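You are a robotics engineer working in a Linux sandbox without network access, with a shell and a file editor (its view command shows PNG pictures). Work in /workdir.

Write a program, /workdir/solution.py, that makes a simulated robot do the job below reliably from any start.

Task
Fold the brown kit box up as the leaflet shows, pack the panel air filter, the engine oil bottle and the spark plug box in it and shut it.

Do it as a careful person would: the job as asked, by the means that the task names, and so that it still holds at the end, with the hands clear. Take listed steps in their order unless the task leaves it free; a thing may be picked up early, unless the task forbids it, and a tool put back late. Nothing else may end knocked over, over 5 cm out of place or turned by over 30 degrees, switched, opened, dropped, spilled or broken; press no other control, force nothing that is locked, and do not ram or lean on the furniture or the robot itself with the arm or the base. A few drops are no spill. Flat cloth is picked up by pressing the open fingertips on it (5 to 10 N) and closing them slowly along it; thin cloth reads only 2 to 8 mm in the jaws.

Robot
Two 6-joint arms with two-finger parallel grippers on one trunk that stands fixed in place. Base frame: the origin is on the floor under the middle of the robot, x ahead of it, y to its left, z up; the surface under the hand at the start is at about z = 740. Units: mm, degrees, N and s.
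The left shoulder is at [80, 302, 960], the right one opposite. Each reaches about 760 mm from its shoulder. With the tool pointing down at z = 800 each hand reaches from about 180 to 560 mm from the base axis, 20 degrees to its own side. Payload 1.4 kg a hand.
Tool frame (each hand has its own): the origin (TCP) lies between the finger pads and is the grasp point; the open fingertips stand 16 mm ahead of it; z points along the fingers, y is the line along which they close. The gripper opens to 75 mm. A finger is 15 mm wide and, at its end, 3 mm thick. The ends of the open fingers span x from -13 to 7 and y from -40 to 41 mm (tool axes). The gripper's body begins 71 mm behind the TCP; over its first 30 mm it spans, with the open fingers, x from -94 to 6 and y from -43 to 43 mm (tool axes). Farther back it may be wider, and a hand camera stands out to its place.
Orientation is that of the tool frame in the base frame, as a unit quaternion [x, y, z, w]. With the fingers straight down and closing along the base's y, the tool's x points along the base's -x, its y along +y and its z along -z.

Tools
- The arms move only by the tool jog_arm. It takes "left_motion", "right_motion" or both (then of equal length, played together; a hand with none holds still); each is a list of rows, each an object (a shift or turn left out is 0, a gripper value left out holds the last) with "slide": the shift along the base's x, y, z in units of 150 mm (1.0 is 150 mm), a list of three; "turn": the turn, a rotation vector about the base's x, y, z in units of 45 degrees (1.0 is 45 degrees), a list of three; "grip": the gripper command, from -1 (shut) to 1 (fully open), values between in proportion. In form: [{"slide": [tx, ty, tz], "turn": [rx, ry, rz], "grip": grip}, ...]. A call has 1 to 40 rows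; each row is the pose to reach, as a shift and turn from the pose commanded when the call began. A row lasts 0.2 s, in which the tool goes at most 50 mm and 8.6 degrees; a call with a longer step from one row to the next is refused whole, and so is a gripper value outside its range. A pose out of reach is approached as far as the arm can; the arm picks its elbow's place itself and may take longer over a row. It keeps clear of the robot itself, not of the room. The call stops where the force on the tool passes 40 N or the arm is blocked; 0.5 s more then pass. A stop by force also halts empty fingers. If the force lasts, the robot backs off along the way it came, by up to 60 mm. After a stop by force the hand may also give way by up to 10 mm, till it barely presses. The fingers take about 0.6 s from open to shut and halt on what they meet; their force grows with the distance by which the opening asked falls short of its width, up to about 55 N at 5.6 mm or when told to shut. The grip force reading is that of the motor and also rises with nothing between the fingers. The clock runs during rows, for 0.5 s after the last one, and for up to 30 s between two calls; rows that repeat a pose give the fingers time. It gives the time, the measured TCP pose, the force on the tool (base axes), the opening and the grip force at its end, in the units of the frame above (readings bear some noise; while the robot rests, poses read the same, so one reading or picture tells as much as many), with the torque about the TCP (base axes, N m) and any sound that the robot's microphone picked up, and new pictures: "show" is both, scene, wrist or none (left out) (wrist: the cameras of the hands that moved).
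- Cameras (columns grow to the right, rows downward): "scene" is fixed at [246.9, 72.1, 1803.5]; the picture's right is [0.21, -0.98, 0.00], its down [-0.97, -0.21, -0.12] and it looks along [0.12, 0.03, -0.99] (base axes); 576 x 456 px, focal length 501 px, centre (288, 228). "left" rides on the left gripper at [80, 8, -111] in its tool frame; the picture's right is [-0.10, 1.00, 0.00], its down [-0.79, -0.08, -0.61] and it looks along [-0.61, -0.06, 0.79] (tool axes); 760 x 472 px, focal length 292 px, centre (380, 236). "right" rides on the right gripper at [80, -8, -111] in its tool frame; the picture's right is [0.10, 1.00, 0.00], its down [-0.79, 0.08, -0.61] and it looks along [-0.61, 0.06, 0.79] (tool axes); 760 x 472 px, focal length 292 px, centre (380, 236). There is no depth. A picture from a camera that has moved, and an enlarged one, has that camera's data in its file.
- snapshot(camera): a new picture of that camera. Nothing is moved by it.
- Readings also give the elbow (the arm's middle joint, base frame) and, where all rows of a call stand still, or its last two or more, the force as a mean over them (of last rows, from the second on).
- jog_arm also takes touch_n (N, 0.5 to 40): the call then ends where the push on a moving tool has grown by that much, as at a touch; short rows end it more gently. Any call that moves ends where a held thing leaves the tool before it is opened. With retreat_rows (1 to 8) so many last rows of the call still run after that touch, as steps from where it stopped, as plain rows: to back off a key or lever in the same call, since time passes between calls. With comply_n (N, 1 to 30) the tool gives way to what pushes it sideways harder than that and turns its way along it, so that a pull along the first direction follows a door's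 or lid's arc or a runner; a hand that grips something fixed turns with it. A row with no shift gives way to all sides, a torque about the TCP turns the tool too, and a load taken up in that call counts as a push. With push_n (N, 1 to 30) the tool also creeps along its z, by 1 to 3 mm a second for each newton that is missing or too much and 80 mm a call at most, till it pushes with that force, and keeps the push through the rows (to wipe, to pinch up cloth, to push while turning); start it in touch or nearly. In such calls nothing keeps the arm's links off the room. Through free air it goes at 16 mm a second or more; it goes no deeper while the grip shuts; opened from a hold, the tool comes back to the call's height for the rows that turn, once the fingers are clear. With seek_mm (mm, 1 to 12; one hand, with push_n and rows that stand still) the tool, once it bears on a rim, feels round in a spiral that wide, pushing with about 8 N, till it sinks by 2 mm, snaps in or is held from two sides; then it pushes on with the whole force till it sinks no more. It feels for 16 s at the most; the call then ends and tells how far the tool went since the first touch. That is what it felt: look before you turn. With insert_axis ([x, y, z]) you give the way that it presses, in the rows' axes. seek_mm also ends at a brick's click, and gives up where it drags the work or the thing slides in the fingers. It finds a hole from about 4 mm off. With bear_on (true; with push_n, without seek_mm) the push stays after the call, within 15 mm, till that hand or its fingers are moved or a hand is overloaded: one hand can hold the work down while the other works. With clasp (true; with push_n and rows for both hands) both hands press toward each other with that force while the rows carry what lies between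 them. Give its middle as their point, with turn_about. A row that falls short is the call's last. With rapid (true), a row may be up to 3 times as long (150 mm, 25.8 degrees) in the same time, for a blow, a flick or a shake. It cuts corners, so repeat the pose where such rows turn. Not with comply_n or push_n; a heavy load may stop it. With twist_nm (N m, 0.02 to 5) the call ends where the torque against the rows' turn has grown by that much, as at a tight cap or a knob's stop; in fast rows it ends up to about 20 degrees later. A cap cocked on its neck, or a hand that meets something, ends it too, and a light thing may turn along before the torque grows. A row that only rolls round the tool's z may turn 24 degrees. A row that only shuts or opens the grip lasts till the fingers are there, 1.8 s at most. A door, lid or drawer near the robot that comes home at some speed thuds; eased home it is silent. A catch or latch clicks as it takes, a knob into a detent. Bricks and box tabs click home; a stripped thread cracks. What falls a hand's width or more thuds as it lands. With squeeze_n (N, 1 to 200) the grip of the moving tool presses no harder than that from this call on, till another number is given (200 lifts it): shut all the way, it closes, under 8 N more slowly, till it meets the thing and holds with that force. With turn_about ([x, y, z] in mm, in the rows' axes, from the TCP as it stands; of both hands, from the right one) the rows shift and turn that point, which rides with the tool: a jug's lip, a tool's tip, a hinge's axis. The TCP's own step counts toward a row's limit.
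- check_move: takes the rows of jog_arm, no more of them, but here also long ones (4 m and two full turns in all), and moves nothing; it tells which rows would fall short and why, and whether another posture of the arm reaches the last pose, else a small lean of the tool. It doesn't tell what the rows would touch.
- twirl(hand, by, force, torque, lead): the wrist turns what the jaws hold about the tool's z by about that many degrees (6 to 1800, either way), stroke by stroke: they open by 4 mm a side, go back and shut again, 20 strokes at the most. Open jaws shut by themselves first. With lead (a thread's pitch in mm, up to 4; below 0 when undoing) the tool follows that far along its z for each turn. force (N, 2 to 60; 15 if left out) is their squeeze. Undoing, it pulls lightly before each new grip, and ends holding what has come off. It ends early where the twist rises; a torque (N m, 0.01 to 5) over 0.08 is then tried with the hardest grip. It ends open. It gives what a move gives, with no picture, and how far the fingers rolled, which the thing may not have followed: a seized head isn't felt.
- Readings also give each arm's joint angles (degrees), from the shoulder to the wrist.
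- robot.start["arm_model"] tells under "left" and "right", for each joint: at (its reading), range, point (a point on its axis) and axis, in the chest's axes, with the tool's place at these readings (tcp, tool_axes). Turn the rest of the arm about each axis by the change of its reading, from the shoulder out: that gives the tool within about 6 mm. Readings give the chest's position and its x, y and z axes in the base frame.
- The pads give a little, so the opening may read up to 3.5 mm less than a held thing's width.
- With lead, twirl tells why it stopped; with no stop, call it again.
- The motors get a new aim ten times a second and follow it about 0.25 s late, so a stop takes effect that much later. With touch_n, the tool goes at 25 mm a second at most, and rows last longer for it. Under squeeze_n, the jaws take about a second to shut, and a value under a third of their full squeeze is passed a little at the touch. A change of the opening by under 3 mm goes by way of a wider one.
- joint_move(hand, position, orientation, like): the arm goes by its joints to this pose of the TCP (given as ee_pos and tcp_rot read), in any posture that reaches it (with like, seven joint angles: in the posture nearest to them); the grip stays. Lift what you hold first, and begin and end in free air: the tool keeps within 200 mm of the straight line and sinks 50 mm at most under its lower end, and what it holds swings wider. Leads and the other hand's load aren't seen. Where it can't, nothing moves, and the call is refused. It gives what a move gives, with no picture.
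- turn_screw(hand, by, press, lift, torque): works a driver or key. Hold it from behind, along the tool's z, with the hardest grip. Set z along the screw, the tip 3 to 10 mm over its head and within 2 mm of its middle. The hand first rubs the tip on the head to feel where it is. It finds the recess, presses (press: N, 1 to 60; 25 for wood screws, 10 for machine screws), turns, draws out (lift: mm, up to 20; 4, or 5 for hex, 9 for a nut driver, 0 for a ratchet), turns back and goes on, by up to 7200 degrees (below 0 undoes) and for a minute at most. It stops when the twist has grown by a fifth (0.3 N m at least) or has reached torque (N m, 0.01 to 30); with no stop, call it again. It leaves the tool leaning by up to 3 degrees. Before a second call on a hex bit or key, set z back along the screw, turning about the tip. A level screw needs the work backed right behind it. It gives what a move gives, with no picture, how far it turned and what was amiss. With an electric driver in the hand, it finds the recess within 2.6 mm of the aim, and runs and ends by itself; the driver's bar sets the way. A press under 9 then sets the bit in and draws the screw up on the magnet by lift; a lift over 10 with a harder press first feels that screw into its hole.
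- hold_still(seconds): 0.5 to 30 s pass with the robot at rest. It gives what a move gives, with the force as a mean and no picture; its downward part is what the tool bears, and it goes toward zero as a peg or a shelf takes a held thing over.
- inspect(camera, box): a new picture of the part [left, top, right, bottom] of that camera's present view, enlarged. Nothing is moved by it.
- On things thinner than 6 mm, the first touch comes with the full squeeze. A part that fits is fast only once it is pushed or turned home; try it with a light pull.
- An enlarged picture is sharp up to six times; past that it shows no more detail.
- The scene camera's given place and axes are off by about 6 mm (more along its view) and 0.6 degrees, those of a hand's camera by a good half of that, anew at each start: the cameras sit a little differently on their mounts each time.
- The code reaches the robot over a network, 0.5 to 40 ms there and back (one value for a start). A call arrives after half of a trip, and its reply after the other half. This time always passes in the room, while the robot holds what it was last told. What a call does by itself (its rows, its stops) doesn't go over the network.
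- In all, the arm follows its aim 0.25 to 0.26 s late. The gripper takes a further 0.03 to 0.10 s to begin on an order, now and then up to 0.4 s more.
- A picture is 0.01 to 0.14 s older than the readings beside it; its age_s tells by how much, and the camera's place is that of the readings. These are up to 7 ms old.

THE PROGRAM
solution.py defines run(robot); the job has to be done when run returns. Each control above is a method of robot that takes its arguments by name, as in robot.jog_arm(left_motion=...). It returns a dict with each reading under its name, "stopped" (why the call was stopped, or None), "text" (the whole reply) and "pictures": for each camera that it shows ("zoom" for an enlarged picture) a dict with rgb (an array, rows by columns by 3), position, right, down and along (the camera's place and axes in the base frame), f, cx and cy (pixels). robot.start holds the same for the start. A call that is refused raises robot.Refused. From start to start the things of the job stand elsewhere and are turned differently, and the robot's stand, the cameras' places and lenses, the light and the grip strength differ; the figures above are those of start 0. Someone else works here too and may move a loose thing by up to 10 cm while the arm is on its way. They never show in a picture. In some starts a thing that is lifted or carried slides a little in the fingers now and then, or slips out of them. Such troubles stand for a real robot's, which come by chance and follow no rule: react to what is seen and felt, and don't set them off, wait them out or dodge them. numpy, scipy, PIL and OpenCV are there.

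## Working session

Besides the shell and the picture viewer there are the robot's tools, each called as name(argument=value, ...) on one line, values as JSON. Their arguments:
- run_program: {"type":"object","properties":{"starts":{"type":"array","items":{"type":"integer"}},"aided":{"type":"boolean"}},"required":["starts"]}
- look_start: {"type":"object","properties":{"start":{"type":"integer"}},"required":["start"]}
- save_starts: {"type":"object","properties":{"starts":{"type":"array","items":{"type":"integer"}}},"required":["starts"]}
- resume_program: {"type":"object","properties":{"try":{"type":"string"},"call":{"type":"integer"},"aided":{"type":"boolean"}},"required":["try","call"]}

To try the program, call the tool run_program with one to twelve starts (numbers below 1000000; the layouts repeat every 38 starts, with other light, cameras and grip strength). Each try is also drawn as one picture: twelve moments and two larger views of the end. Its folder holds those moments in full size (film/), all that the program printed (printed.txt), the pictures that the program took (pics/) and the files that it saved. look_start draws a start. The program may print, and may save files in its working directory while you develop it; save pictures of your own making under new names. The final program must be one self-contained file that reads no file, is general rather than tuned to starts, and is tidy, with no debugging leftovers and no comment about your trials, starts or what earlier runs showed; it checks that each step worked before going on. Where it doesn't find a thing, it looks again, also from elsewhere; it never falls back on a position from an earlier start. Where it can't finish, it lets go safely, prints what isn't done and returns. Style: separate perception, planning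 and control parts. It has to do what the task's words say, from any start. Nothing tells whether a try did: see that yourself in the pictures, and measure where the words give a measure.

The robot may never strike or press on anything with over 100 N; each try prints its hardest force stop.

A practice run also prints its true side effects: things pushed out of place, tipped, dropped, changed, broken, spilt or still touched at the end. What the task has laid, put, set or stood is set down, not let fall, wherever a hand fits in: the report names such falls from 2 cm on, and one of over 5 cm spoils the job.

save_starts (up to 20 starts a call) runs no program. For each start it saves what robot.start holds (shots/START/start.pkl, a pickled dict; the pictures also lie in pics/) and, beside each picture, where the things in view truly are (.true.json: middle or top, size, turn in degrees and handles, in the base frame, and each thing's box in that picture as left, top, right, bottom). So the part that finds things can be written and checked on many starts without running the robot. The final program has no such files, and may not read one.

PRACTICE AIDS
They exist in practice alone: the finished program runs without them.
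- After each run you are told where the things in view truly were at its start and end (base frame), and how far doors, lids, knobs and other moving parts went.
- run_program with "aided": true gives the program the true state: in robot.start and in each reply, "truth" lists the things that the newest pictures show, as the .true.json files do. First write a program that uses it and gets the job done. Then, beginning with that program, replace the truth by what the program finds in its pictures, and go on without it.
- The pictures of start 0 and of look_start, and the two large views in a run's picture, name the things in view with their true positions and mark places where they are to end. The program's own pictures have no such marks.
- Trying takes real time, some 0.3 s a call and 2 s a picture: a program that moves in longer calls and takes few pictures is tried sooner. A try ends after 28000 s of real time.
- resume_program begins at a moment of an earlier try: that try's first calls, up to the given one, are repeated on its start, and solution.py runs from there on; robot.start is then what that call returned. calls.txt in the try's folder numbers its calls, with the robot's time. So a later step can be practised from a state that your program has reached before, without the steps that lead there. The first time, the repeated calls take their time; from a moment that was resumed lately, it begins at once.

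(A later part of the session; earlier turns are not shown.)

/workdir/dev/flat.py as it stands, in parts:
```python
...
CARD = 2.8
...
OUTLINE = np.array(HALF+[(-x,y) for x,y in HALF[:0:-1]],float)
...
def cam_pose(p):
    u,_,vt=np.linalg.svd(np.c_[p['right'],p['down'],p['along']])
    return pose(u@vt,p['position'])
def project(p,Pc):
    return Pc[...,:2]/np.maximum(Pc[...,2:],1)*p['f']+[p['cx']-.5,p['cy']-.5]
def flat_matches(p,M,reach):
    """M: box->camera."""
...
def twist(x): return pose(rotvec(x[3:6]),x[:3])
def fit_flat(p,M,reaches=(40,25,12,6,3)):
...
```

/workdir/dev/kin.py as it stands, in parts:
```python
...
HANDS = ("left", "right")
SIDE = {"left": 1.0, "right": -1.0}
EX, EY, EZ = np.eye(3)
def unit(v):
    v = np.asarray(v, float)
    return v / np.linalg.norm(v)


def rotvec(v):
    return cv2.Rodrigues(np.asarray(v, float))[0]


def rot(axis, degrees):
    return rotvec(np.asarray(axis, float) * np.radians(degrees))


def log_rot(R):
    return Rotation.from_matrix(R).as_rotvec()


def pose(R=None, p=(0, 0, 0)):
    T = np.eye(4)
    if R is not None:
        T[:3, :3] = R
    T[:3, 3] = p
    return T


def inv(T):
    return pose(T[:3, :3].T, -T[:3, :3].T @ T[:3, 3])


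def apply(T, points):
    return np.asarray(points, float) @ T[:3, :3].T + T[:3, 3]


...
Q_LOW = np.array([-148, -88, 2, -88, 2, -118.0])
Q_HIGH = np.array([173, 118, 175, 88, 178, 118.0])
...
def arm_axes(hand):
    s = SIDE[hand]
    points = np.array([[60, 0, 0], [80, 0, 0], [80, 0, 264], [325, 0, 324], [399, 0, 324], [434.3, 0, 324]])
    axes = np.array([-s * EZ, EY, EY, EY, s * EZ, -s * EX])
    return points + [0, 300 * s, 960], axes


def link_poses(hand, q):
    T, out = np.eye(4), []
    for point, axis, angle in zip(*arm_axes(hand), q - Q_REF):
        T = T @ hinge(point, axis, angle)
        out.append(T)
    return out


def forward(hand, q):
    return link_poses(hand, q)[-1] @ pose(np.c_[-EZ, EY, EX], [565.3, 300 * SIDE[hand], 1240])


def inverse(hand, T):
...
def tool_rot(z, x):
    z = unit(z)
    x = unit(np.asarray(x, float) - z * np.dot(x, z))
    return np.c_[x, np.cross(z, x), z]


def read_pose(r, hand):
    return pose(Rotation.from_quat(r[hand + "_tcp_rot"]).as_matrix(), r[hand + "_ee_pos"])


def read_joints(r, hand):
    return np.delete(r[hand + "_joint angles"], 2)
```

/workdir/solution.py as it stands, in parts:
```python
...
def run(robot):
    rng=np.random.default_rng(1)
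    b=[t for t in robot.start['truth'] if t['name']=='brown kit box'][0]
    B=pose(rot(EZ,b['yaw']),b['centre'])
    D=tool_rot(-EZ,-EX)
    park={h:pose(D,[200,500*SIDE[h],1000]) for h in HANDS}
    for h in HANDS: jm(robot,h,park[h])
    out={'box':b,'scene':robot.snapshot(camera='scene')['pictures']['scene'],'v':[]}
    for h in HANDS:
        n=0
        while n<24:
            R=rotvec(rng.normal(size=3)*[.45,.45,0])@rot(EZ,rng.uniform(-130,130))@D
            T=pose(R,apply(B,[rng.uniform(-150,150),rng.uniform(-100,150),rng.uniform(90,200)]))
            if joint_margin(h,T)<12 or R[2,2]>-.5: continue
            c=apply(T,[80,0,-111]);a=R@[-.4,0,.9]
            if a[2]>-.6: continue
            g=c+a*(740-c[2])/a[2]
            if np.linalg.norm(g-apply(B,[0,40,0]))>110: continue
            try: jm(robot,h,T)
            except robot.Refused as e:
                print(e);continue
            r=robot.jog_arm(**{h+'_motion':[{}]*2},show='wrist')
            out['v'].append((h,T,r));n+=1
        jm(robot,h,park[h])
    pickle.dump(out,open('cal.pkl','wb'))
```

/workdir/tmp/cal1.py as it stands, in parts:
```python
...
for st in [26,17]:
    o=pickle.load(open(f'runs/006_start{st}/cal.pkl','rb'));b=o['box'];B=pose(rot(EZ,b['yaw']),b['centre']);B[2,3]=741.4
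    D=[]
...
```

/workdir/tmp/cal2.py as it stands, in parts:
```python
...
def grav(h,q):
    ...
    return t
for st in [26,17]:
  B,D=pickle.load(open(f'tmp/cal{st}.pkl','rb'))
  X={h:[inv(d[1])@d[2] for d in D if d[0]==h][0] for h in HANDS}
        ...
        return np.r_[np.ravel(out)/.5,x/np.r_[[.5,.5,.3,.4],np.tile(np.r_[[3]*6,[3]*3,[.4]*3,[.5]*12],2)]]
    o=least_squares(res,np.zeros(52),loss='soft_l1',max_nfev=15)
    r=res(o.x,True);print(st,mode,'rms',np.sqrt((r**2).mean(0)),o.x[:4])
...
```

```bash
cd /workdir; sed -i "s/,loss='soft_l1',max_nfev=15/,method='lm'/" tmp/cal2.py; time python3 tmp/cal2.py
```

```text
26 0 rms [0.71 0.69 0.91 0.61 0.73 0.59] [-1.6   0.27 -0.17  0.56]
26 1 rms [0.58 0.62 0.85 0.53 0.64 0.52] [-1.2   0.87 -0.49  0.49]
[[ 1.    0.79 -1.59  0.08  2.22 -4.11 -2.86  1.55  3.78 -0.28 -0.09  0.17  0.   -0.01  0.15  0.57  0.23 -0.11  0.    0.    0.    0.    0.    0.  ]
 [ 0.45  0.09 -1.06 -1.05  1.03 -1.06  2.77  0.93 -0.52 -0.13  0.23  0.04  0.    0.02  0.26  0.21 -0.32 -0.08  0.    0.    0.    0.    0.    0.  ]]
26 2 rms [0.57 0.58 0.86 0.52 0.61 0.51] [-1.19  0.87 -0.47  0.49]
[[ 1.01  0.76 -1.38 -0.06  2.24 -4.11 -2.85  1.55  3.81 -0.26 -0.09  0.16  0.   -0.01  0.12  0.44 -0.15 -0.01  0.    0.02 -0.04  0.2   0.11 -0.31]
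 [ 0.44  0.09 -0.97 -1.09  1.02 -1.05  2.77  0.98 -0.59 -0.12  0.23  0.04  0.    0.02  0.25  0.16 -0.23 -0.02  0.    0.   -0.03  0.04 -0.02 -0.31]]
26 3 rms [0.52 0.55 0.87 0.48 0.59 0.51] [-0.84  1.38 -0.23  0.44]
[[ 1.02 -0.59 -2.26  0.44  2.24 -4.14 -2.81  1.19  4.26 -0.3  -0.1   0.16  0.    0.15  0.21  0.39  0.07 -0.06 -0.06 -0.6   0.52  0.16 -0.16  0.05]
 [ 0.35 -0.72 -0.41 -1.19  1.03 -1.11  2.8   1.36 -1.09 -0.15  0.24  0.04  0.    0.11  0.14  0.39 -0.02 -0.08 -0.17 -0.85 -0.1   0.15  0.18  0.05]]
26 4 rms [0.57 0.59 0.79 0.52 0.63 0.51] [-1.27  0.88 -0.42  0.5 ]
17 0 rms [0.94 0.92 0.98 0.42 0.61 0.51] [-8.03  6.93 -0.22  2.58]
17 1 rms [0.88 0.93 0.83 0.52 0.69 0.51] [-6.38  6.34 -0.04  2.43]
[[-1.57  1.12 -0.87  3.13  2.2   0.43  1.15 -1.5   3.34  0.14  0.13  0.04  0.   -0.01 -0.06  0.78 -0.15 -0.07  0.    0.    0.    0.    0.    0.  ]
 [ 2.78 -1.45  0.57 -4.52  1.37 -2.54  3.67  1.04 -1.51 -0.46 -0.07 -0.28  0.    0.07  0.12 -0.06  0.33  0.1   0.    0.    0.    0.    0.    0.  ]]
17 2 rms [0.85 0.92 0.83 0.55 0.67 0.47] [-6.28  6.21 -0.1   2.42]
[[-1.55  1.06 -0.85  2.83  2.22  0.43  1.13 -1.5   3.34  0.19  0.11  0.02  0.   -0.01 -0.06  0.82 -0.63 -0.01  0.    0.03 -0.02  0.24  0.17 -0.21]
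 [ 2.77 -1.41  0.84 -4.62  1.38 -2.53  3.68  1.01 -1.51 -0.49 -0.07 -0.28  0.    0.07  0.07 -0.15 -0.3   0.01  0.   -0.04  0.02  0.16  0.17  0.27]]
17 3 rms [0.77 0.81 0.9  0.5  0.71 0.65] [-3.61  5.13  0.02  2.11]
[[-1.28  0.87 -3.28  3.64  2.25  0.42  1.01 -1.12  2.92  0.07  0.06 -0.    0.    0.08  0.24  0.27  0.32 -0.19 -0.54 -0.22  0.8   0.2   0.25  0.07]
 [ 2.47 -1.87  3.12 -4.92  1.38 -2.49  3.64  0.67 -0.89 -0.41 -0.05 -0.28  0.    0.05 -0.24  0.52  0.36  0.2   0.6  -0.25 -0.71 -0.19  0.11 -0.05]]
17 4 rms [0.84 0.89 0.8  0.51 0.68 0.51] [-6.18  6.41 -0.06  2.42]
real	0m28.463s
user	0m28.474s
sys	0m0.055s
```

```bash
cd /workdir; cat > tmp/cal3.py <<'EOF'
src=open('tmp/cal2.py').read();exec(src[:src.index('for st in')])
for st in [26,17]:
  B,D=pickle.load(open(f'tmp/cal{st}.pkl','rb'))
  # intrinsics check
  for h in HANDS:
    V=[d for d in D if d[0]==h]
    def r(x):
        o=[]
        for i,d in enumerate(V):
            P,uv,n=d[3][1];Pc=apply(twist(x[4+6*i:10+6*i]*[1,1,1,.004,.004,.004])@d[3][0],P);a=Pc[:,:2]/Pc[:,2:]
            a=a*(1+x[3]*.01*(a**2).sum(1))[:,None]
            e=((a*(292.4+x[0])+[379.5+x[1],235.5+x[2]]-uv)*n).sum(1)
            o.append(e*keep[i])
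        return np.concatenate(o)
    keep=[abs(((project(d[4],apply(d[3][0],d[3][1][0]))-d[3][1][1])*d[3][1][2]).sum(1))<.5 for d in V]
    o=least_squares(r,np.zeros(4+6*len(V)),method='lm');print(st,h,o.x[:4],o.fun.std(),r(o.x*0).std(),[round(float(d[3][2]),2) for d in V])
EOF
python3 tmp/cal3.py
```

```text
26 left [ 0.57 -0.06 -0.04  0.06] 0.1521362410187593 0.15554977228360603 [0.08, 0.09, 0.07, 0.09, 0.1, 0.08, 0.08, 0.08, 0.1, 0.07, 0.09, 0.08, 0.14, 0.09, 0.09, 0.1, 0.12, 0.09, 0.08, 0.08, 0.08, 0.08, 0.1, 0.16]
26 right [ 0.24 -0.09 -0.37  0.04] 0.14202908379991705 0.14463065696328953 [0.09, 0.09, 0.09, 0.08, 0.07, 0.08, 0.08, 0.07, 0.08, 0.08, 0.07, 0.07, 0.09, 0.09, 0.09, 0.1, 0.09, 0.07, 0.09, 0.1, 0.07, 0.09, 0.08, 0.09]
17 left [ 0.61 -0.05 -0.11  0.09] 0.15580267983513943 0.15899326888347484 [0.08, 0.1, 0.1, 0.11, 0.08, 0.11, 0.08, 0.08, 0.09, 0.09, 0.09, 0.08, 0.07, 0.09, 0.1, 0.1, 0.08, 0.07, 0.07, 0.07, 0.08, 0.09, 0.11, 0.1]
17 right [ 0.32  0.03 -0.25  0.08] 0.14990131589137842 0.1516877148156886 [0.09, 0.08, 0.07, 0.11, 0.1, 0.09, 0.11, 0.11, 0.1, 0.07, 0.1, 0.07, 0.11, 0.07, 0.1, 0.09, 0.09, 0.06, 0.09, 0.08, 0.09, 0.08, 0.09, 0.07]
```

```bash
cd /workdir; cat > tmp/cal4.py <<'EOF'
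src=open('tmp/cal2.py').read();exec(src[:src.index('for st in')])
for st in [26,17]:
  B,D0=pickle.load(open(f'tmp/cal{st}.pkl','rb'))
  for h in HANDS:
    D=[d for d in D0 if d[0]==h]
    X=inv(D[0][1])@D[0][2];X[:3,3]=[80,8*SIDE[h],-111.4]
    Q=[inverse(h,d[1]) for d in D];G=[grav(h,q) for q in Q]
    off=np.array([d[2][:3,3]-apply(d[1],X[:3,3]) for d in D]);print('camoff',off.mean(0),off.std(0))
    for mode in [0,1]:
        def res(y,full=False):
            out=[]
            for d,q,g in zip(D,Q,G):
                dq=y[:6]+y[12:18]*g+(y[24:30]*np.tanh(g/.03) if mode else 0)
                Xc=X@twist(np.r_[y[6:9],np.radians(y[9:12])])
                O=pose(None,[60,300*SIDE[h],919])
                T=O@twist(np.r_[y[18:21],np.radians(y[21:24])])@inv(O)@forward(h,q+dq);Tv=B@inv(d[3][0])@inv(Xc)
                out.append(np.r_[Tv[:3,3]-T[:3,3],np.degrees(log_rot((inv(T)@Tv)[:3,:3]))*3])
            if full: return np.array(out)
            return np.r_[np.ravel(out)/.5,y/np.r_[[3]*6,[3]*3,[.4]*3,[.5]*6,[10]*3,2,2,.01,[.3]*6]]
        o=least_squares(res,np.zeros(30),method='lm')
        r=res(o.x,True);print(st,h,mode,'rms',np.sqrt((r**2).mean(0)));print(o.x)
    if st==17 and h=='left':
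        Xc=X@twist(np.r_[o.x[6:9],np.radians(o.x[9:12])]);qp=Q[0]
        for d,q,e in zip(D,Q,r): print(q.round(),np.sign(q-qp),inverse(h,B@inv(d[3][0])@inv(Xc))-q,e.round(1));qp=q
EOF
python3 tmp/cal4.py
```

```text
camoff [-0.06  0.9   0.18] [0.29 0.36 0.2 ]
26 left 0 rms [0.38 0.59 0.32 0.18 0.34 0.29]
[ 1.3   0.34 -0.77 -0.07  1.9  -4.19 -2.41  1.95  3.62 -0.31 -0.11  0.13  0.    0.    0.11  0.43  0.55 -0.06  2.24 -0.73  0.34  0.27 -0.34 -0.    0.    0.    0.    0.    0.    0.  ]
26 left 1 rms [0.4  0.51 0.33 0.14 0.26 0.25]
[ 1.29  0.36 -0.65 -0.16  1.92 -4.2  -2.42  1.93  3.65 -0.29 -0.12  0.13  0.    0.01  0.09  0.35  0.11 -0.01  2.25 -0.83  0.23  0.21 -0.39 -0.    0.    0.   -0.01  0.14  0.13 -0.1 ]
camoff [1.18 0.46 0.01] [0.23 0.39 0.16]
26 right 0 rms [0.42 0.37 0.27 0.32 0.24 0.31]
[-0.29  0.63 -0.34 -0.82  0.46 -1.16  2.26  0.28  0.29 -0.22  0.29  0.09  0.    0.03  0.1   0.46  0.54 -0.04 -3.41  2.9  -0.09 -0.07 -1.07 -0.    0.    0.    0.    0.    0.    0.  ]
26 right 1 rms [0.42 0.36 0.26 0.29 0.22 0.3 ]
[-0.29  0.67 -0.17 -0.89  0.45 -1.16  2.25  0.31  0.22 -0.22  0.28  0.08  0.    0.03  0.08  0.36  0.44 -0.01 -3.27  2.93 -0.02 -0.05 -1.12 -0.    0.    0.01 -0.    0.08  0.05 -0.1 ]
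camoff [ 0.42 -1.23  0.45] [0.25 0.38 0.23]
17 left 0 rms [0.44 0.65 0.33 0.23 0.25 0.33]
[ 0.66  0.19 -0.08  3.19  1.72  0.38  1.09  0.26  1.52  0.06  0.19  0.09  0.    0.04  0.01  0.46  0.6   0.04 13.88  0.65 -3.6   0.08 -0.74 -0.    0.    0.    0.    0.    0.    0.  ]
17 left 1 rms [0.39 0.62 0.31 0.27 0.22 0.34]
[ 0.65  0.29 -0.12  3.11  1.75  0.37  1.05  0.22  1.53  0.09  0.17  0.08  0.    0.04  0.02  0.49  0.24  0.   13.87  0.53 -3.43  0.02 -0.8  -0.    0.    0.   -0.    0.04  0.15  0.04]
[ 65.  30.  98.  51. 114.  -2.] [0. 0. 0. 0. 0. 0.] [-1.12  1.52 -0.97  2.28  2.38 -1.45] [-0.   0.5 -0.3 -0.   0.4 -0.1]
[ 65.  45.  81.  44. 125. -43.] [ 1.  1. -1. -1.  1. -1.] [-1.04  1.64 -1.27  2.29  2.1  -1.66] [ 1.1  0.9 -0.   0.2  0.5 -0.1]
[ 43.  -3. 133.  29.  91.  74.] [-1. -1.  1. -1. -1.  1.] [-1.39  2.26 -1.37  2.38  1.77 -1.58] [ 0.3  0.7 -0.2  0.1 -0.1 -0.6]
[27. 21. 94. 59. 73. 60.] [-1.  1. -1.  1. -1. -1.] [-0.37  2.63 -3.11  3.94  2.27 -0.66] [ 0.4  0.6  0.3  0.1 -0.  -0.1]
[ 50.  40.  81.  60. 113. -36.] [ 1.  1. -1.  1.  1. -1.] [-0.64  2.07 -2.43  3.05  2.36 -0.92] [ 0.1 -0.3  0.1 -0.5 -0.2 -0.4]
[31. 20. 94. 48. 87. 70.] [-1. -1.  1. -1. -1.  1.] [-0.4   2.5  -2.72  3.6   2.03 -0.75] [ 0.3  0.5 -0.2  0.2  0.  -0.1]
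[ 41.  20. 111.  27.  90.   8.] [ 1.  1.  1. -1.  1. -1.] [-0.62  2.35 -2.51  3.73  1.77 -1.08] [-0.4 -0.9  0.   0.4  0.3  0.2]
[ -3.  34. 104.  34.  33.  71.] [-1.  1. -1.  1. -1.  1.] [ 0.61  2.66 -4.12  4.7   2.04  0.24] [ 0.2  0.3  0.4 -0.1 -0.1  0. ]
[  9.  12. 118.  43.  57.  52.] [ 1. -1.  1.  1.  1. -1.] [ 0.28  2.83 -3.01  3.52  2.11 -0.24] [-0.1 -0.4 -0.4 -0.1  0.1  0.4]
[ 23.  14. 115.  36.  54.  45.] [ 1.  1. -1. -1. -1. -1.] [-0.23  2.62 -2.94  4.17  2.14 -0.78] [-0.3  0.   0.2  0.  -0.1  0.1]
[ 39.  31.  97.  43.  95. -87.] [ 1.  1. -1.  1.  1. -1.] [-0.62  2.25 -2.81  3.78  2.01 -0.88] [ 0.3  0.7  0.4 -0.1  0.1 -0.2]
[ 56.  30.  89.  55. 124. -23.] [ 1. -1. -1.  1.  1.  1.] [-0.77  1.67 -1.43  2.19  2.05 -1.55] [-0.2 -0.2 -0.1  0.2 -0.2  0.4]
[ 44.  37.  67.  69.  83. -44.] [-1.  1. -1.  1. -1. -1.] [-0.49  2.92 -3.88  4.6   2.34 -0.67] [ 0.3 -0.2  0.3  0.3 -0.  -0.4]
[15. 31. 93. 47. 70. 44.] [-1. -1.  1. -1. -1.  1.] [ 0.03  2.92 -4.08  4.69  2.19 -0.25] [ 0.2  0.7  0.1 -0.3 -0.  -0.3]
[ 40.  29.  95.  37.  98. 104.] [ 1. -1.  1. -1.  1.  1.] [-0.44  2.36 -2.7   3.66  1.89 -0.97] [-0.2 -0.2 -0.3  0.1 -0.2  0.3]
[42. 24. 99. 51. 76. -4.] [ 1. -1.  1.  1. -1. -1.] [-0.84  2.38 -2.52  3.84  2.36 -0.93] [ 0.5  0.9 -0.4  0.2  0.1 -0.8]
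[ 51.  12. 143. -13.  97. -76.] [ 1. -1.  1. -1.  1. -1.] [-1.58  2.28 -1.48  2.45  0.84 -1.85] [ 0.3  0.  -0.5 -0.4 -0.1 -0. ]
[42. 29. 89. 56. 90. 25.] [-1.  1. -1.  1. -1.  1.] [-0.4   2.38 -2.91  3.82  2.39 -0.83] [-0.2 -0.7  0.5 -0.2 -0.2  0.4]
[ 62.  58.  51.  74. 102. -66.] [ 1.  1. -1.  1.  1. -1.] [-0.6   2.49 -3.15  3.83  2.45 -0.99] [-0.3 -0.8 -0.  -0.5 -0.1  0.3]
[14. 60. 53. 66. 55.  1.] [-1.  1.  1. -1. -1.  1.] [ 0.16  4.74 -8.26  6.95  2.31 -0.05] [-0.6  0.8 -0.8 -0.3 -0.3 -0.3]
[  9.  24. 116.  18.  60.  47.] [-1. -1.  1. -1.  1.  1.] [ 0.33  2.65 -3.59  4.55  2.   -0.1 ] [-0.1 -0.7  0.3 -0.2  0.2 -0. ]
[ 36.  55.  51.  62.  87. -27.] [ 1.  1. -1.  1.  1. -1.] [-0.16  4.16 -6.85  6.2   1.96 -0.56] [-0.8 -1.   0.2  0.6 -0.4  0.2]
[ 27.   6. 140.   0.  70.  67.] [-1. -1.  1. -1. -1.  1.] [-0.55  2.73 -2.56  3.65  1.65 -1.1 ] [-0.2 -0.5  0.   0.1  0.1  0.5]
[ 55.  25. 105.  31.  98. -42.] [ 1.  1. -1.  1.  1. -1.] [-0.79  2.04 -1.96  3.43  1.82 -1.35] [-0.3 -0.7  0.2  0.2  0.3  0.5]
camoff [-1.52 -1.33  0.14] [0.32 0.33 0.18]
17 right 0 rms [0.64 0.62 0.25 0.26 0.17 0.39]
[  0.17   0.52  -0.37  -4.45   1.1   -2.6    3.32  -0.88   1.29  -0.4   -0.01  -0.23   0.     0.01   0.04   0.4    0.51   0.06 -20.22   2.47   3.99  -0.02  -0.55   0.     0.     0.     0.     0.
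   0.     0.  ]
17 right 1 rms [0.62 0.61 0.26 0.21 0.17 0.37]
[  0.16   0.69  -0.27  -4.52   1.12  -2.6    3.33  -0.93   1.35  -0.43  -0.01  -0.23   0.     0.01   0.03   0.36   0.3    0.01 -20.03   2.67   4.16   0.11  -0.68   0.     0.     0.01  -0.     0.08
   0.1    0.12]
```

```bash
cd /workdir; cat > tmp/cal5.py <<'EOF'
src=open('tmp/cal2.py').read();exec(src[:src.index('for st in')])
for st in [26,17]:
  B,D0=pickle.load(open(f'tmp/cal{st}.pkl','rb'))
  raw=pickle.load(open(f'runs/006_start{st}/cal.pkl','rb'))['v']
  print('fk-read',np.abs([forward(h,read_joints(r,h))[:3,3]-r[h+'_ee_pos'] for h,T,r in raw]).max(0))
  for h in HANDS:
    D=[d for d in D0 if d[0]==h]
    X=inv(D[0][1])@D[0][2];X[:3,3]=[80,8*SIDE[h],-111.4]
    Q=[inverse(h,d[1]) for d in D];G=[grav(h,q) for q in Q];S=np.sign(np.diff([Q[0]*0]+Q,axis=0))
    for mode in [-1,0,1,2,3,9]:
        def res(y,full=False):
            out=[]
            for d,q,g,s in zip(D,Q,G,S):
                dq=y[:6]+y[12:18]*g+np.r_[y[22]*s[0],0,0,0,0,0]+y[23]*np.tanh(g/.03)
                Xc=X@twist(np.r_[y[6:9],np.radians(y[9:12])])
                T=forward(h,q+dq);Tv=B@twist([0,0,0,0,0,0])@inv(d[3][0])@inv(Xc)
                if mode==-1: T[:3,3]+=y[18:21]
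                elif mode==9: T[:3,3]+=y[21]*(forward(h,q+y[:6])-forward(h,q))[:3,3]
                else: T[:3,3]+=link_poses(h,q)[mode][:3,:3]@y[18:21]
                out.append(np.r_[Tv[:3,3]-T[:3,3],np.degrees(log_rot((inv(T)@Tv)[:3,:3]))*3])
            if full: return np.array(out)
            return np.r_[np.ravel(out)/.5,y/np.r_[[3]*6,[3]*3,[.4]*3,[.5]*6,[20]*3,1,.3,.3]]
        o=least_squares(res,np.zeros(24)+.01,method='lm')
        r=res(o.x,True);print(st,h,mode,round(o.cost),'rms',np.sqrt((r**2).mean(0)),o.x[:6],o.x[13:17],o.x[18:])
EOF
python3 tmp/cal5.py
```

```text
fk-read [0.6  0.49 0.46]
26 left -1 55 rms [0.44 0.46 0.62 0.25 0.36 0.31] [ 1.18 -0.14 -0.96 -0.07  2.2  -4.37] [ 0.03  0.12  0.42 -0.03] [ 1.93 -1.96 -0.43 -0.    0.09  0.13]
26 left 0 55 rms [0.41 0.42 0.64 0.25 0.36 0.31] [ 1.15 -0.85 -0.26 -0.16  2.19 -4.4 ] [0.06 0.07 0.58 0.03] [ 4.1  -0.39  0.32 -0.    0.07  0.11]
26 left 1 56 rms [0.43 0.41 0.65 0.29 0.37 0.3 ] [ 1.1  -0.81  0.09 -0.05  2.19 -4.45] [-0.02  0.15  0.32 -0.05] [ 6.96 -0.76  2.38 -0.    0.07  0.12]
26 left 2 68 rms [0.43 0.54 0.73 0.31 0.36 0.32] [ 1.15 -0.32 -0.89 -0.42  2.2  -4.41] [ 0.05  0.15  0.59 -0.13] [ 1.39 -0.42  2.72 -0.    0.07  0.11]
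26 left 3 60 rms [0.42 0.48 0.67 0.27 0.38 0.3 ] [ 1.13  0.62 -1.39 -0.06  2.18 -4.42] [-0.02  0.15  0.32 -0.  ] [-1.97 -0.49  1.63 -0.    0.08  0.12]
26 left 9 75 rms [0.46 0.68 0.59 0.42 0.41 0.34] [ 1.26  0.82 -1.57  0.22  2.26 -4.34] [-0.01  0.05  0.58 -0.18] [ 0.    0.    0.   -0.1   0.06  0.1 ]
26 right -1 117 rms [0.48 0.56 1.   0.46 0.55 0.59] [-0.4   0.01 -1.1  -1.12  1.   -1.36] [ 0.02  0.3   0.14 -0.15] [-4.69  3.65  0.85 -0.   -0.03 -0.01]
26 right 0 166 rms [0.89 0.71 1.04 0.56 0.58 0.62] [-0.19  0.19 -0.38 -1.67  1.03 -1.2 ] [ 0.01  0.22  0.05 -0.44] [-0.72  4.61  2.58 -0.   -0.01  0.06]
26 right 1 169 rms [0.9  0.68 1.07 0.59 0.58 0.64] [-0.18 -0.22 -0.18 -1.3   1.02 -1.2 ] [ 0.04  0.14  0.15 -0.53] [-0.62  4.53 -0.22  0.   -0.01  0.05]
26 right 2 166 rms [0.89 0.69 1.04 0.59 0.58 0.63] [-0.18  0.27 -1.26 -0.27  1.03 -1.2 ] [ 0.    0.12  0.14 -0.54] [-0.35  4.6  -4.78  0.   -0.01  0.05]
26 right 3 169 rms [0.89 0.7  1.05 0.59 0.58 0.63] [-0.17 -0.69  0.14 -1.27  1.02 -1.2 ] [ 0.05  0.15  0.2  -0.58] [ 0.99  4.48  0.85 -0.   -0.02  0.05]
26 right 9 170 rms [0.94 0.82 0.96 0.51 0.47 0.62] [-0.35  4.89  4.2  -9.62  1.17 -1.39] [ 0.02 -0.05  0.32 -0.47] [ 0.   -0.    0.   -0.94 -0.02  0.05]
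fk-read [0.59 0.44 0.53]
17 left -1 93 rms [0.47 0.69 0.79 0.31 0.52 0.45] [ 0.48 -0.84 -0.15  3.01  2.08  0.15] [ 0.06  0.04  0.5  -0.39] [13.4  -0.67 -4.05 -0.    0.03  0.12]
17 left 0 355 rms [1.34 1.99 0.8  0.56 0.53 0.5 ] [ 0.01 -1.43  1.03  2.54  2.1  -0.26] [ 0.09 -0.1   1.04 -0.23] [11.24  4.63  2.46 -0.   -0.02  0.16]
17 left 1 384 rms [1.5  1.85 0.87 0.77 0.61 0.68] [ 0.05  2.56 -2.4   2.99  2.23 -0.24] [-0.11  0.07  0.48 -0.47] [-1.16  4.76  6.36 -0.   -0.02  0.21]
17 left 2 444 rms [1.28 2.22 1.17 0.63 0.58 0.6 ] [-0.02 -1.01 -4.66  6.48  2.08 -0.29] [ 0.11  0.1   1.12 -0.6 ] [ 10.44   4.27 -10.41   0.    -0.03   0.12]
17 left 3 387 rms [1.34 1.96 1.1  0.68 0.54 0.57] [ 0.02  1.33 -1.21  2.97  2.15 -0.27] [-0.06  0.01  0.54 -0.35] [-3.99  4.49  6.15 -0.   -0.    0.2 ]
17 left 9 541 rms [1.36 2.37 0.93 1.09 1.11 0.64] [-0.71  1.89 -0.85  3.58  2.05 -0.97] [-0.05 -0.28  1.   -0.48] [ 0.   -0.   -0.   -0.14 -0.03  0.06]
17 right -1 76 rms [0.67 0.61 0.61 0.27 0.37 0.3 ] [ 0.09 -0.17 -0.24 -4.5   1.35 -2.74] [ 0.02  0.04  0.22 -0.22] [-20.16   3.46   3.18   0.     0.03   0.1 ]
17 right 0 701 rms [2.01 2.51 0.8  1.08 1.38 0.63] [ 1.44  3.92 -3.26 -4.61  1.61 -1.57] [-0.16  0.25 -0.59 -0.59] [-18.11   5.69   4.75  -0.     0.15   0.14]
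17 right 1 780 rms [2.09 2.58 0.95 1.31 1.39 0.67] [ 1.36  5.06 -5.53 -4.48  1.5  -1.65] [ 0.19 -0.24  0.25 -0.6 ] [-38.22   5.68  -5.8    0.     0.14   0.12]
17 right 2 829 rms [2.05 2.62 1.33 1.24 1.5  0.7 ] [ 1.49  1.03 -1.73 -1.83  1.63 -1.55] [-0.08 -0.18 -0.3  -0.25] [ -5.69   5.56 -16.01   0.     0.15   0.21]
17 right 3 859 rms [2.16 2.68 1.35 1.32 1.37 0.64] [ 1.43 -2.95  2.17 -4.51  1.51 -1.57] [ 0.16 -0.15  0.28 -0.76] [ 6.25  5.83 -4.87 -0.    0.13  0.14]
17 right 9 1028 rms [1.67 2.6  1.91 1.33 2.24 0.97] [ 0.64  0.03  1.58 -0.62  0.53 -2.7 ] [ 0.05 -1.08 -0.31 -0.79] [0.   0.   0.   2.65 0.17 0.11]
```

```bash
cd /workdir && cat > dev/core.py <<'EOF'
LINK_MASSES = ((1, 1.5, (80, 0, 132)), (2, 1.0, (200, 0, 318)), (3, 0.47, (380, 0, 360)),
               (4, 0.4, (402, 0, 326)), (5, 0.7, (480, 0, 320)))
DOWN = tool_rot(-EZ, -EX)
TABLE = 740.0


def gravity_torques(hand, q):
    links, (points, axes) = link_poses(hand, q), arm_axes(hand)
    torques, mass, moment = np.zeros(6), 0.0, np.zeros(3)
    for j, m, centre in LINK_MASSES[::-1]:
        mass += m
        moment += m * apply(links[j], np.add(centre, [0, 300 * SIDE[hand], 960]))
        lever, axis = moment - mass * apply(links[j], points[j]), links[j][:3, :3] @ axes[j]
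        torques[j] = 9.81e-3 * (lever[0] * axis[1] - lever[1] * axis[0])
    return torques


def small_pose(x):
    return pose(rotvec(np.radians(x[3:6])), x[:3])


def pose_gap(A, B):
    D = inv(A) @ B
    return np.r_[D[:3, 3], np.degrees(log_rot(D[:3, :3]))]


class ArmModel:
    MEAN = np.r_[np.zeros(18), 0, 0.02, 0.06, 0.4, 0.3, 0]
    SPREAD = np.r_[20, 20, 10, 1, 1, 0.3, 2, 1, 1, 4, 4, 4, 3, 3, 3, 0.35, 0.35, 0.35, 0.01, 0.02, 0.04, 0.1, 0.2, 0.01]

    def __init__(self, hand, start):
        self.hand, self.views = hand, []
        self.given_mount = inv(read_pose(start, hand)) @ cam_pose(start["pictures"][hand])
        self.set(self.MEAN)

    def set(self, x):
        shoulder = pose(None, [60, 300 * SIDE[self.hand], 920])
        self.x, self.base = x, shoulder @ small_pose(x[:6]) @ inv(shoulder)
        self.mount = self.given_mount @ small_pose(x[12:18])

    def bend(self, torques):
        return self.x[6:12] + self.x[18:24] * torques + 0.08 * np.tanh(torques / 0.03) * [0, 0, 0, 1, 1, 0]

    def tool(self, q, torques=None):
        torques = gravity_torques(self.hand, q) if torques is None else torques
        return self.base @ forward(self.hand, q + self.bend(torques))

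    def joints(self, T):
        q = inverse(self.hand, inv(self.base) @ T)
        return None if q is None else q - self.bend(gravity_torques(self.hand, q - self.x[6:12]))

    def margin(self, T):
        q = inverse(self.hand, inv(self.base) @ T)
        if q is None:
            return -99.0
        q = q - self.x[6:12]
        return min(np.min(q - Q_LOW), np.min(Q_HIGH - q), q[2] - 25, 110 - abs(q[5]))

    def learn(self, q, camera):
        self.views.append((q, gravity_torques(self.hand, q), camera))

        def misfit(x):
            self.set(x)
            gaps = [pose_gap(self.tool(q, t), c @ inv(self.mount)) for q, t, c in self.views]
            return np.r_[np.ravel(gaps / np.array([0.5, 0.5, 0.4, 0.12, 0.12, 0.12])), (x - self.MEAN) / self.SPREAD]

        fit = least_squares(misfit, self.x + 1e-3, method="lm", x_scale=self.SPREAD)
        self.set(fit.x)
        return fit.fun[:-len(self.x)].reshape(-1, 6)


def blend(A, B, t):
    return pose(rotvec(t * log_rot(B[:3, :3] @ A[:3, :3].T)) @ A[:3, :3], A[:3, 3] + t * (B[:3, 3] - A[:3, 3]))


def at(R, place, point=(0, 0, 16)):
    return pose(R, np.asarray(place, float) - R @ np.asarray(point, float))


class Arms:
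    def __init__(self, robot):
        self.robot, self.last = robot, robot.start
        self.model = {h: ArmModel(h, robot.start) for h in HANDS}
        self.command = {h: read_pose(robot.start, h) for h in HANDS}

    def q(self, hand):
        return inverse(hand, read_pose(self.last, hand))

    def where(self, hand):
        return self.model[hand].tool(self.q(hand))

    def aim(self, hand):
        return self.model[hand].tool(inverse(hand, self.command[hand]))

    def force(self, hand):
        return np.array(self.last.get(hand + "_mean force", self.last[hand + "_wrist_force"]))

    def swing(self, hand, T):
        q = self.model[hand].joints(T)
        C = forward(hand, q)
        self.last = self.robot.joint_move(hand=hand, position=C[:3, 3].tolist(), like=np.insert(q, 2, 0).tolist(),
                                          orientation=Rotation.from_matrix(C[:3, :3]).as_quat().tolist())
        self.command[hand] = C

    def move(self, paths, speed=150.0, opening=None, settle=0, **options):
        paths = {h: [self.aim(h)] + (list(p) if isinstance(p, list) else [p]) for h, p in paths.items()}
        rows = {h: [] for h in paths}
        for k in range(1, len(next(iter(paths.values())))):
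            gaps = [pose_gap(p[k - 1], p[k]) for p in paths.values()]
            step = min(speed / 5, 45)
            n = int(np.ceil(max(max(np.linalg.norm(g[:3]) / step, np.linalg.norm(g[3:]) / min(8, step), 0.1) for g in gaps)))
            for h, p in paths.items():
                for i in range(n):
                    q = self.model[h].joints(blend(p[k - 1], p[k], (i + 1) / n))
                    rows[h].append(forward(h, q))
        rows = {h: r + r[-1:] * settle for h, r in rows.items()}
        for k in range(0, len(next(iter(rows.values()))), 40):
            motions = {}
            for h, r in rows.items():
                C = self.command[h]
                grip = {} if not opening or h not in opening else {"grip": opening[h] / 37.5 - 1}
                motions[h + "_motion"] = [{"slide": ((T[:3, 3] - C[:3, 3]) / 150).tolist(),
                                           "turn": (log_rot(T[:3, :3] @ C[:3, :3].T) / (np.pi / 4)).tolist(), **grip}
                                          for T in r[k:k + 40]]
            self.last = self.robot.jog_arm(**motions, **options)
            for h, r in rows.items():
                self.command[h] = read_pose(self.last, h) if self.last["stopped"] else r[k:k + 40][-1]
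            if self.last["stopped"]:
                print('STOP', self.last["stopped"])
                return False
        return True

    def grip(self, hand, opening, **options):
        self.last = self.robot.jog_arm(**{hand + "_motion": [{"grip": opening / 37.5 - 1}]}, **options)
        return self.last[hand + "_opening"]


def colour_masks(rgb):
    im = cv2.GaussianBlur(rgb.astype('f4'), (0, 0), .7)
    r, g, b = im[..., 0], im[..., 1], im[..., 2]
    return (r > 1.08 * g) & (r < 1.6 * g) & (g > 1.12 * b) & (r > 80), (g > 1.15 * r) & (b > 1.1 * r) & (g > 45)


def search_blank(p, C, yaws, cell=4.0):
    X, Y = np.meshgrid(np.arange(-150, 1050, cell), np.arange(-650, 650, cell))
    Pc = apply(inv(C), np.dstack([X, Y, np.full_like(X, TABLE + CARD)]))
    uv = project(p, Pc).astype('f4')
    uv[Pc[..., 2] < 30] = -9
    card, teal = colour_masks(p['rgb'])
    seen = cv2.remap((1.3 * card - 0.7 * teal - 0.3).astype('f4'), uv[..., 0], uv[..., 1], cv2.INTER_LINEAR)
    n, best = int(320 / cell), (-1, None)
    for yaw in yaws:
        shape = np.zeros((2 * n + 1, 2 * n + 1), 'u1')
        cv2.fillPoly(shape, [np.round((OUTLINE @ rot(EZ, yaw)[:2, :2].T / cell + n) * 16).astype('i4')], 1, shift=4)
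        template = 2 * shape.astype('f4') - cv2.dilate(shape, np.ones((11, 11), 'u1'))
        _, score, _, (i, j) = cv2.minMaxLoc(cv2.matchTemplate(seen, template, cv2.TM_CCORR))
        score /= np.abs(template).sum()
        if score > best[0]:
            best = (score, pose(rot(EZ, yaw), [X[j + n, i + n], Y[j + n, i + n], TABLE + CARD / 2]))
    return best


def planar(x):
    return pose(rot(EZ, x[2]), [x[0], x[1], 0])


def fit_flat_planar(p, C, B, reaches):
    for reach in reaches:
        P, uv, n = flat_matches(p, inv(C) @ B, reach)
        o = least_squares(lambda x: ((project(p, apply(inv(C) @ B @ planar(x), P)) - uv) * n).sum(1), np.zeros(3), loss='cauchy', f_scale=reach / 6)
        B = B @ planar(o.x)
    return B


def yaw_of(T):
    return np.degrees(np.arctan2(T[1, 0], T[0, 0]))


class World:
    def __init__(self, robot):
        self.robot, self.arms = robot, Arms(robot)
        self.lens = {k: robot.start['pictures']['scene'][k] for k in ('f', 'cx', 'cy')}
        self.scene = cam_pose(robot.start['pictures']['scene'])

    def zoom(self, points):
        uv = project(self.lens, apply(inv(self.scene), points))
        lo, hi = np.maximum(uv.min(0) - 8, 0), np.minimum(uv.max(0) + 8, [2 * self.lens['cx'], 2 * self.lens['cy']])
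        return self.robot.inspect(camera='scene', box=[int(v) for v in np.r_[lo, hi]])['pictures']['zoom']

    def park(self, h):
        self.arms.swing(h, pose(DOWN, [200, 500 * SIDE[h], 1000]))

    def calibrate(self):
        A = self.arms
        for h in HANDS:
            self.park(h)
        p = self.robot.snapshot(camera='scene')['pictures']['scene']
        score, B = search_blank(p, self.scene, range(0, 360, 4))
        B = fit_flat_planar(p, self.scene, B, (10, 5, 3))
        z = self.zoom(apply(B, np.c_[OUTLINE, np.zeros(len(OUTLINE))]))
        B = fit_flat_planar(z, self.scene, B, (8, 4))
        C0 = self.scene
        for reach in (6, 3):
            P, uv, n = flat_matches(z, inv(self.scene) @ B, reach)
            o = least_squares(lambda x: np.r_[((project(z, apply(inv(C0 @ small_pose(x)) @ B, P)) - uv) * n).sum(1) / .4, x / [6, 6, 12, .6, .6, .6]], np.zeros(6), loss='soft_l1')
            self.scene = C0 @ small_pose(o.x)
        print('blank', score, B[:3, 3], yaw_of(B), len(P), o.x)
        B = anchor(self, B)
        self.box = B
        for h in HANDS:
            s = SIDE[h]
            for k, (tilt, turn, roll) in enumerate([(15, 0, 0), (15, 0, 70), (15, 0, -70), (30, 50, 0), (30, -50, 30), (40, 0, 90), (40, 0, -90)]):
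                c = apply(B, [0, 40, 0])
                head = np.degrees(np.arctan2(c[1] - 300 * s, c[0] - 60))
                R = rot(EZ, head + turn) @ rot(EY, -tilt) @ rot(EZ, roll - turn) @ DOWN
                look = R @ unit([-.35, 0, .93])
                T = at(R, c - look * 300, (80, 0, -111))
                T[2, 3] = max(T[2, 3], TABLE + 110)
                while A.model[h].margin(T) < 8:
                    T[:3, 3] -= 10 * rot(EZ, head)[:, 0]
                A.swing(h, T)
                A.move({h: T}, show='wrist')
                p = A.last['pictures'][h]
                C = A.where(h) @ A.model[h].mount
                Bs = search_blank(p, C, yaw_of(B) + np.arange(-12, 13, 3))[1] if k == 0 else B
                M, m, e = fit_flat(p, inv(C) @ Bs)
                r = A.model[h].learn(A.q(h), B @ inv(M))
            print(h, np.abs(r).max(0).round(1), A.model[h].x[:18].round(1))
            self.park(h)
EOF
cat > dev/harness.py <<'EOF'
import pickle, os, time
np.set_printoptions(precision=1, suppress=True, linewidth=220)
SHORT={'front wall':'F','back wall':'B','lid':'lid','tuck flap':'tuck','left lid wing':'Lw','right lid wing':'Rw','left front ear':'LFe','right front ear':'RFe','left back ear':'LBe','right back ear':'RBe','left outer wall':'Lo','left wall top':'Lt','left inner wall':'Li','right outer wall':'Ro','right wall top':'Rt','right inner wall':'Ri'}
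class Spy:
    def __init__(s, robot, n=0):
        s.r, s.n, s.start, s.Refused, s.truth = robot, n, robot.start, robot.Refused, robot.start.get('truth')
    def __getattr__(s, name):
        f = getattr(s.r, name)
        def g(**k):
            out = f(**k); s.n += 1
            if out.get('truth') is not None: s.truth = out['truth']
            for key in out:
                if 'sound' in key or 'heard' in key: print('  SOUND', s.n, key, out[key])
            return out
        return g
def true_box(truth):
    T={t['name']:t for t in truth or []}
    b=T.get('brown kit box')
    if not b: return None
    return pose(rot(EZ,b['yaw']),[b['centre'][0],b['centre'][1],TABLE+CARD/2])
def anchor(W, B):
    Bt=true_box(W.robot.start.get('truth'))
    if Bt is None: return B
    W.scene=Bt@inv(B)@W.scene
    return Bt
def tstr(truth):
    T={t['name']:t for t in truth or []}
    b=T.get('brown kit box')
    return (f"box {[int(v) for v in b['centre']]} {b['yaw']:.0f} t{b['tilt']} " if b else '')+' '.join(f"{v}={T['brown kit box '+k]['now']:.0f}" for k,v in SHORT.items() if 'brown kit box '+k in T and abs(T['brown kit box '+k]['now'])>0)
def save(W, name):
    r=W.robot; W.robot=W.arms.robot=None; last=W.arms.last; W.arms.last={k:v for k,v in last.items() if k!='pictures'}
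    def plain(o): return {'__c':type(o).__name__,'d':{k:plain(v) for k,v in o.__dict__.items()}} if type(o).__name__ in globals() and hasattr(o,'__dict__') else {k:plain(v) for k,v in o.items()} if isinstance(o,dict) else [plain(v) for v in o] if isinstance(o,list) else o
    pickle.dump((r.n,plain(W)),open(f'ck_{name}.pkl','wb')); W.robot=W.arms.robot=r; W.arms.last=last
    print('CHECKPOINT',name,'call',r.n,'clock',last.get('clock'))
def load(robot, path):
    n,d=pickle.load(open(path,'rb'))
    def back(o):
        if isinstance(o,dict) and '__c' in o:
            x=object.__new__(globals()[o['__c']]); x.__dict__.update({k:back(v) for k,v in o['d'].items()}); return x
        return {k:back(v) for k,v in o.items()} if isinstance(o,dict) else [back(v) for v in o] if isinstance(o,list) else o
    W=back(d); W.robot=W.arms.robot=Spy(robot,n) if robot else None
    return W
def shot(W,name,cams=('zoom',)):
    ims=[]
    for c in cams:
        p=W.zoom(apply(W.box,[[-230,-130,0],[230,-130,0],[-230,290,0],[230,290,0]])) if c=='zoom' else W.robot.snapshot(camera=c)['pictures'][c]
        ims.append(cv2.resize(p['rgb'],(int(p['rgb'].shape[1]*456/p['rgb'].shape[0]),456)))
    cv2.imwrite(f's_{W.robot.n:04d}_{name}.png',np.hstack(ims)[...,::-1])
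    print('shot',name,tstr(W.robot.truth))
def rep(W,h,tag='',point=(0,0,16)):
    A=W.arms;Bi=inv(W.box)
    print(tag,h[0],'aim',apply(Bi@A.aim(h),point),'at',apply(Bi@A.where(h),point),'F',Bi[:3,:3]@A.force(h),'op',A.last[h+'_opening'],tstr(W.robot.truth))
EOF
cat > dev/e1.py <<'EOF'
def run(robot):
    robot=Spy(robot);W=World(robot);A=W.arms
    t=time.time();W.calibrate();print(time.time()-t)
    save(W,'cal')
    B=W.box
    h='left'
    R=rot(EZ,-40)@rot(EY,-10)@DOWN
    A.swing(h,at(R,apply(B,[-20,0,60])));A.grip(h,0)
    for z in [10,5,3,2,1,0,-1,-2,-4,-7,-10,-15,-20,-10,-5,0,5,10]:
        A.move({h:at(R,apply(B,[-20,0,z]))},speed=60,settle=2);rep(W,h)
    print(robot.check_move(left_motion=[{'slide':[0,0,.1]},{'slide':[5,0,.1]}]))
    A.move({h:at(R,apply(B,[-20,0,-20]))},speed=20,touch_n=4);rep(W,h);print(A.last['text'])
    T=A.aim(h);T[2,3]+=20;A.move({h:T},settle=2);rep(W,h)
    A.move({h:at(R,apply(B,[-20,0,3]))},speed=40)
    A.last=robot.jog_arm(left_motion=[{}]*6,push_n=10,bear_on=True);rep(W,h);print(A.last['text'])
    T=A.aim(h);T[2,3]+=20;A.move({h:T},settle=2);rep(W,h)
EOF
cat > mk <<'EOF'
#!/bin/bash
cd /workdir; cat dev/kin.py dev/flat.py dev/core.py dev/harness.py "$@" > solution.py; python3 -c "import solution"
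EOF
chmod +x mk; ./mk dev/e1.py
```

```text
(no output)
```

run_program(starts=[26], aided=true)

```text
start 26: the program ran to its end; ended at 69 s after 60 calls; force stops 0; side effects: none; picture: runs/007_start26/film.png
truly, at the start (base frame, mm): brown kit box middle [351.0, -29.0, 741.0], turned -103.0 degrees; panel air filter middle [518.0, 199.0, 750.0], turned 10.0 degrees; brown kit box inside top [355.0, -29.0, 743.0], turned -103.0 degrees; engine oil bottle middle [455.0, -308.0, 752.0], turned 67.0 degrees; spark plug box middle [294.0, 295.0, 752.0], turned -84.0 degrees; brown kit box right outer wall middle [324.0, -148.0, 741.0], turned to -0.0 degrees (shut 90.0, open 0.0); brown kit box right wall top middle [317.0, -180.0, 741.0], turned to 0.0 degrees (shut 90.0, open 0.0); brown kit box right front ear middle [241.0, -123.0, 741.0], turned to -0.0 degrees (shut 90.0, open 0.0); brown kit box right inner wall middle [310.0, -211.0, 741.0], turned to 0.0 degrees (shut 90.0, open 0.0); brown kit box right back ear middle [410.0, -161.0, 741.0], turned to 0.0 degrees (shut 90.0, open 0.0); brown kit box front wall middle [265.0, -10.0, 741.0], turned to 0.0 degrees (shut 90.0, open 0.0); brown kit box back wall middle [437.0, -48.0, 741.0], turned to -0.0 degrees (shut 90.0, open 0.0); brown kit box left front ear middle [292.0, 104.0, 741.0], turned to -0.0 degrees (shut 90.0, open 0.0); brown kit box right lid wing middle [500.0, -168.0, 741.0], turned to 0.0 degrees (shut 90.0, open 0.0); brown kit box lid middle [521.0, -67.0, 741.0], turned to -0.0 degrees (shut 90.0, open 0.0); brown kit box left outer wall middle [378.0, 91.0, 741.0], turned to -0.0 degrees (shut 90.0, open 0.0)
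truly, at the end (base frame, mm): brown kit box middle [351.0, -29.0, 741.0], turned -103.0 degrees; panel air filter middle [518.0, 199.0, 750.0], turned 10.0 degrees; brown kit box inside top [355.0, -29.0, 743.0], turned -103.0 degrees; engine oil bottle middle [455.0, -308.0, 752.0], turned 67.0 degrees; spark plug box middle [294.0, 295.0, 752.0], turned -84.0 degrees; brown kit box front wall middle [265.0, -10.0, 742.0], turned to 0.0 degrees (shut 90.0, open 0.0); brown kit box back wall middle [437.0, -48.0, 742.0], turned to 0.0 degrees (shut 90.0, open 0.0); brown kit box left outer wall middle [378.0, 91.0, 742.0], turned to 0.0 degrees (shut 90.0, open 0.0); brown kit box left front ear middle [292.0, 104.0, 742.0], turned to 0.0 degrees (shut 90.0, open 0.0); brown kit box left back ear middle [461.0, 66.0, 742.0], turned to 0.0 degrees (shut 90.0, open 0.0); brown kit box left wall top middle [385.0, 123.0, 742.0], turned to -0.0 degrees (shut 90.0, open 0.0); brown kit box right outer wall middle [324.0, -148.0, 742.0], turned to 0.0 degrees (shut 90.0, open 0.0); brown kit box right front ear middle [241.0, -123.0, 742.0], turned to 0.0 degrees (shut 90.0, open 0.0); brown kit box left inner wall middle [392.0, 154.0, 742.0], turned to -0.0 degrees (shut 90.0, open 0.0); brown kit box right back ear middle [410.0, -161.0, 742.0], turned to 0.0 degrees (shut 90.0, open 0.0); brown kit box right wall top middle [317.0, -180.0, 742.0], turned to -0.0 degrees (shut 90.0, open 0.0)
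truly, parts that move: brown kit box right outer wall turns from 90 (shut) to 0 (open) degrees: -0 at the start, -0 to -0 on the way, 0 at the end; brown kit box right wall top turns from 90 (shut) to 0 (open) degrees: 0 at the start, 0 to 0 on the way, -0 at the end; brown kit box right front ear turns from 90 (shut) to 0 (open) degrees: -0 at the start, -0 to -0 on the way, 0 at the end; brown kit box right inner wall turns from 90 (shut) to 0 (open) degrees: 0 at the start, 0 to 0 on the way, 0 at the end; brown kit box right back ear turns from 90 (shut) to 0 (open) degrees: 0 at the start, 0 to 0 on the way, 0 at the end; brown kit box front wall turns from 90 (shut) to 0 (open) degrees: 0 at the start, 0 to 0 on the way, 0 at the end; brown kit box back wall turns from 90 (shut) to 0 (open) degrees: -0 at the start, -0 to -0 on the way, 0 at the end; brown kit box left front ear turns from 90 (shut) to 0 (open) degrees: -0 at the start, -0 to -0 on the way, 0 at the end
.0], 'moves': 'turns', 'axis': [-0.98, 0.22, 0.0], 'pivot': [318.0, -176.0, 742.0], 'now': -0.0, 'shut_open': [90.0, 0.0]}], 'pictures': {}}
STOP stopped in row 5 (left hand): the force on the tool changed by as much as was asked; the commanded pose now lies on the row's line, as far along as the tool got
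 l aim [-19.7   0.3   1.2] at [-19.7   0.3   1.2] F [0.7 2.5 3.3] op 0.0 box [351, -29, 741] -103 t0 
clock: 63.9
left_ee_pos: [351.0, -7.6, 761.4]
left_tcp_rot: [0.297, 0.951, -0.052, 0.073]
left_wrist_force: [2.3, -1.2, 3.3]
left_ft_torque: [0.08, 0.03, 0.02]
left_opening: 0.0
left_grip_force: 40.0
left_joint angles: [44.9, 46.4, 0.0, 90.1, 33.3, 88.6, 10.4]
left_elbow: [208.9, 151.0, 1142.0]
right_ee_pos: [204.0, -499.3, 1000.1]
right_tcp_rot: [0.012, 1.0, 0.005, -0.004]
right_wrist_force: [-0.4, 0.4, 0.7]
right_ft_torque: [0.0, 0.0, 0.0]
right_opening: 75.0
right_grip_force: 0.1
right_joint angles: [-46.8, 1.4, 0.0, 98.7, 80.7, 90.0, -45.4]
right_elbow: [77.9, -319.0, 1224.0]
left joints allow a turn about the tool's z of: [130.0, -110.0]
chest position: [0.1, 0.1, 960.1]
chest axes: [[1.0, 0.0, 0.0], [0.0, 1.0, 0.0], [0.0, 0.0, 1.0]]
stopped in row 5 (left hand): the force on the tool changed by as much as was asked; the commanded pose now lies on the row's line, as far along as the tool got
 l aim [-19.7   0.3  21.1] at [-20.5  -0.1  19.2] F [ 0.2  0.6 -1.7] op 0.0 box [351, -29, 741] -103 t0 
 l aim [-20.   -0.1   3. ] at [-20.5  -0.8  -0.2] F [-1.1 -1.8  9.5] op 0.0 box [351, -29, 741] -103 t0 
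clock: 67.9
left_ee_pos: [350.1, -6.7, 760.1]
left_tcp_rot: [0.297, 0.951, -0.05, 0.069]
left_wrist_force: [-1.2, 1.4, 11.9]
left_mean force: [-1.48, 1.47, 9.51]
left_still pressing with: 10
left_ft_torque: [0.12, 0.08, -0.03]
left_opening: 0.0
left_grip_force: 39.9
left_joint angles: [45.0, 46.8, 0.0, 89.8, 33.7, 88.7, 10.4]
left_elbow: [209.9, 150.0, 1140.8]
right_ee_pos: [204.1, -499.3, 1000.1]
right_tcp_rot: [0.012, 1.0, 0.005, -0.004]
right_wrist_force: [-0.4, -0.6, -0.1]
right_mean force: [-0.21, -0.07, 0.01]
right_ft_torque: [0.02, 0.02, 0.0]
right_opening: 75.0
right_grip_force: 0.0
right_joint angles: [-46.8, 1.4, 0.0, 98.7, 80.7, 90.0, -45.4]
right_elbow: [77.9, -319.0, 1224.0]
left joints allow a turn about the tool's z of: [130.0, -110.0]
chest position: [0.0, 0.1, 960.1]
chest axes: [[1.0, 0.0, 0.0001], [0.0, 1.0, 0.0], [-0.0001, 0.0, 1.0]]
 l aim [-20.1  -0.1  23. ] at [-20.6  -0.5  11.8] F [ 1.1  1.  -2. ] op 0.0 box [351, -29, 741] -103 t0
```

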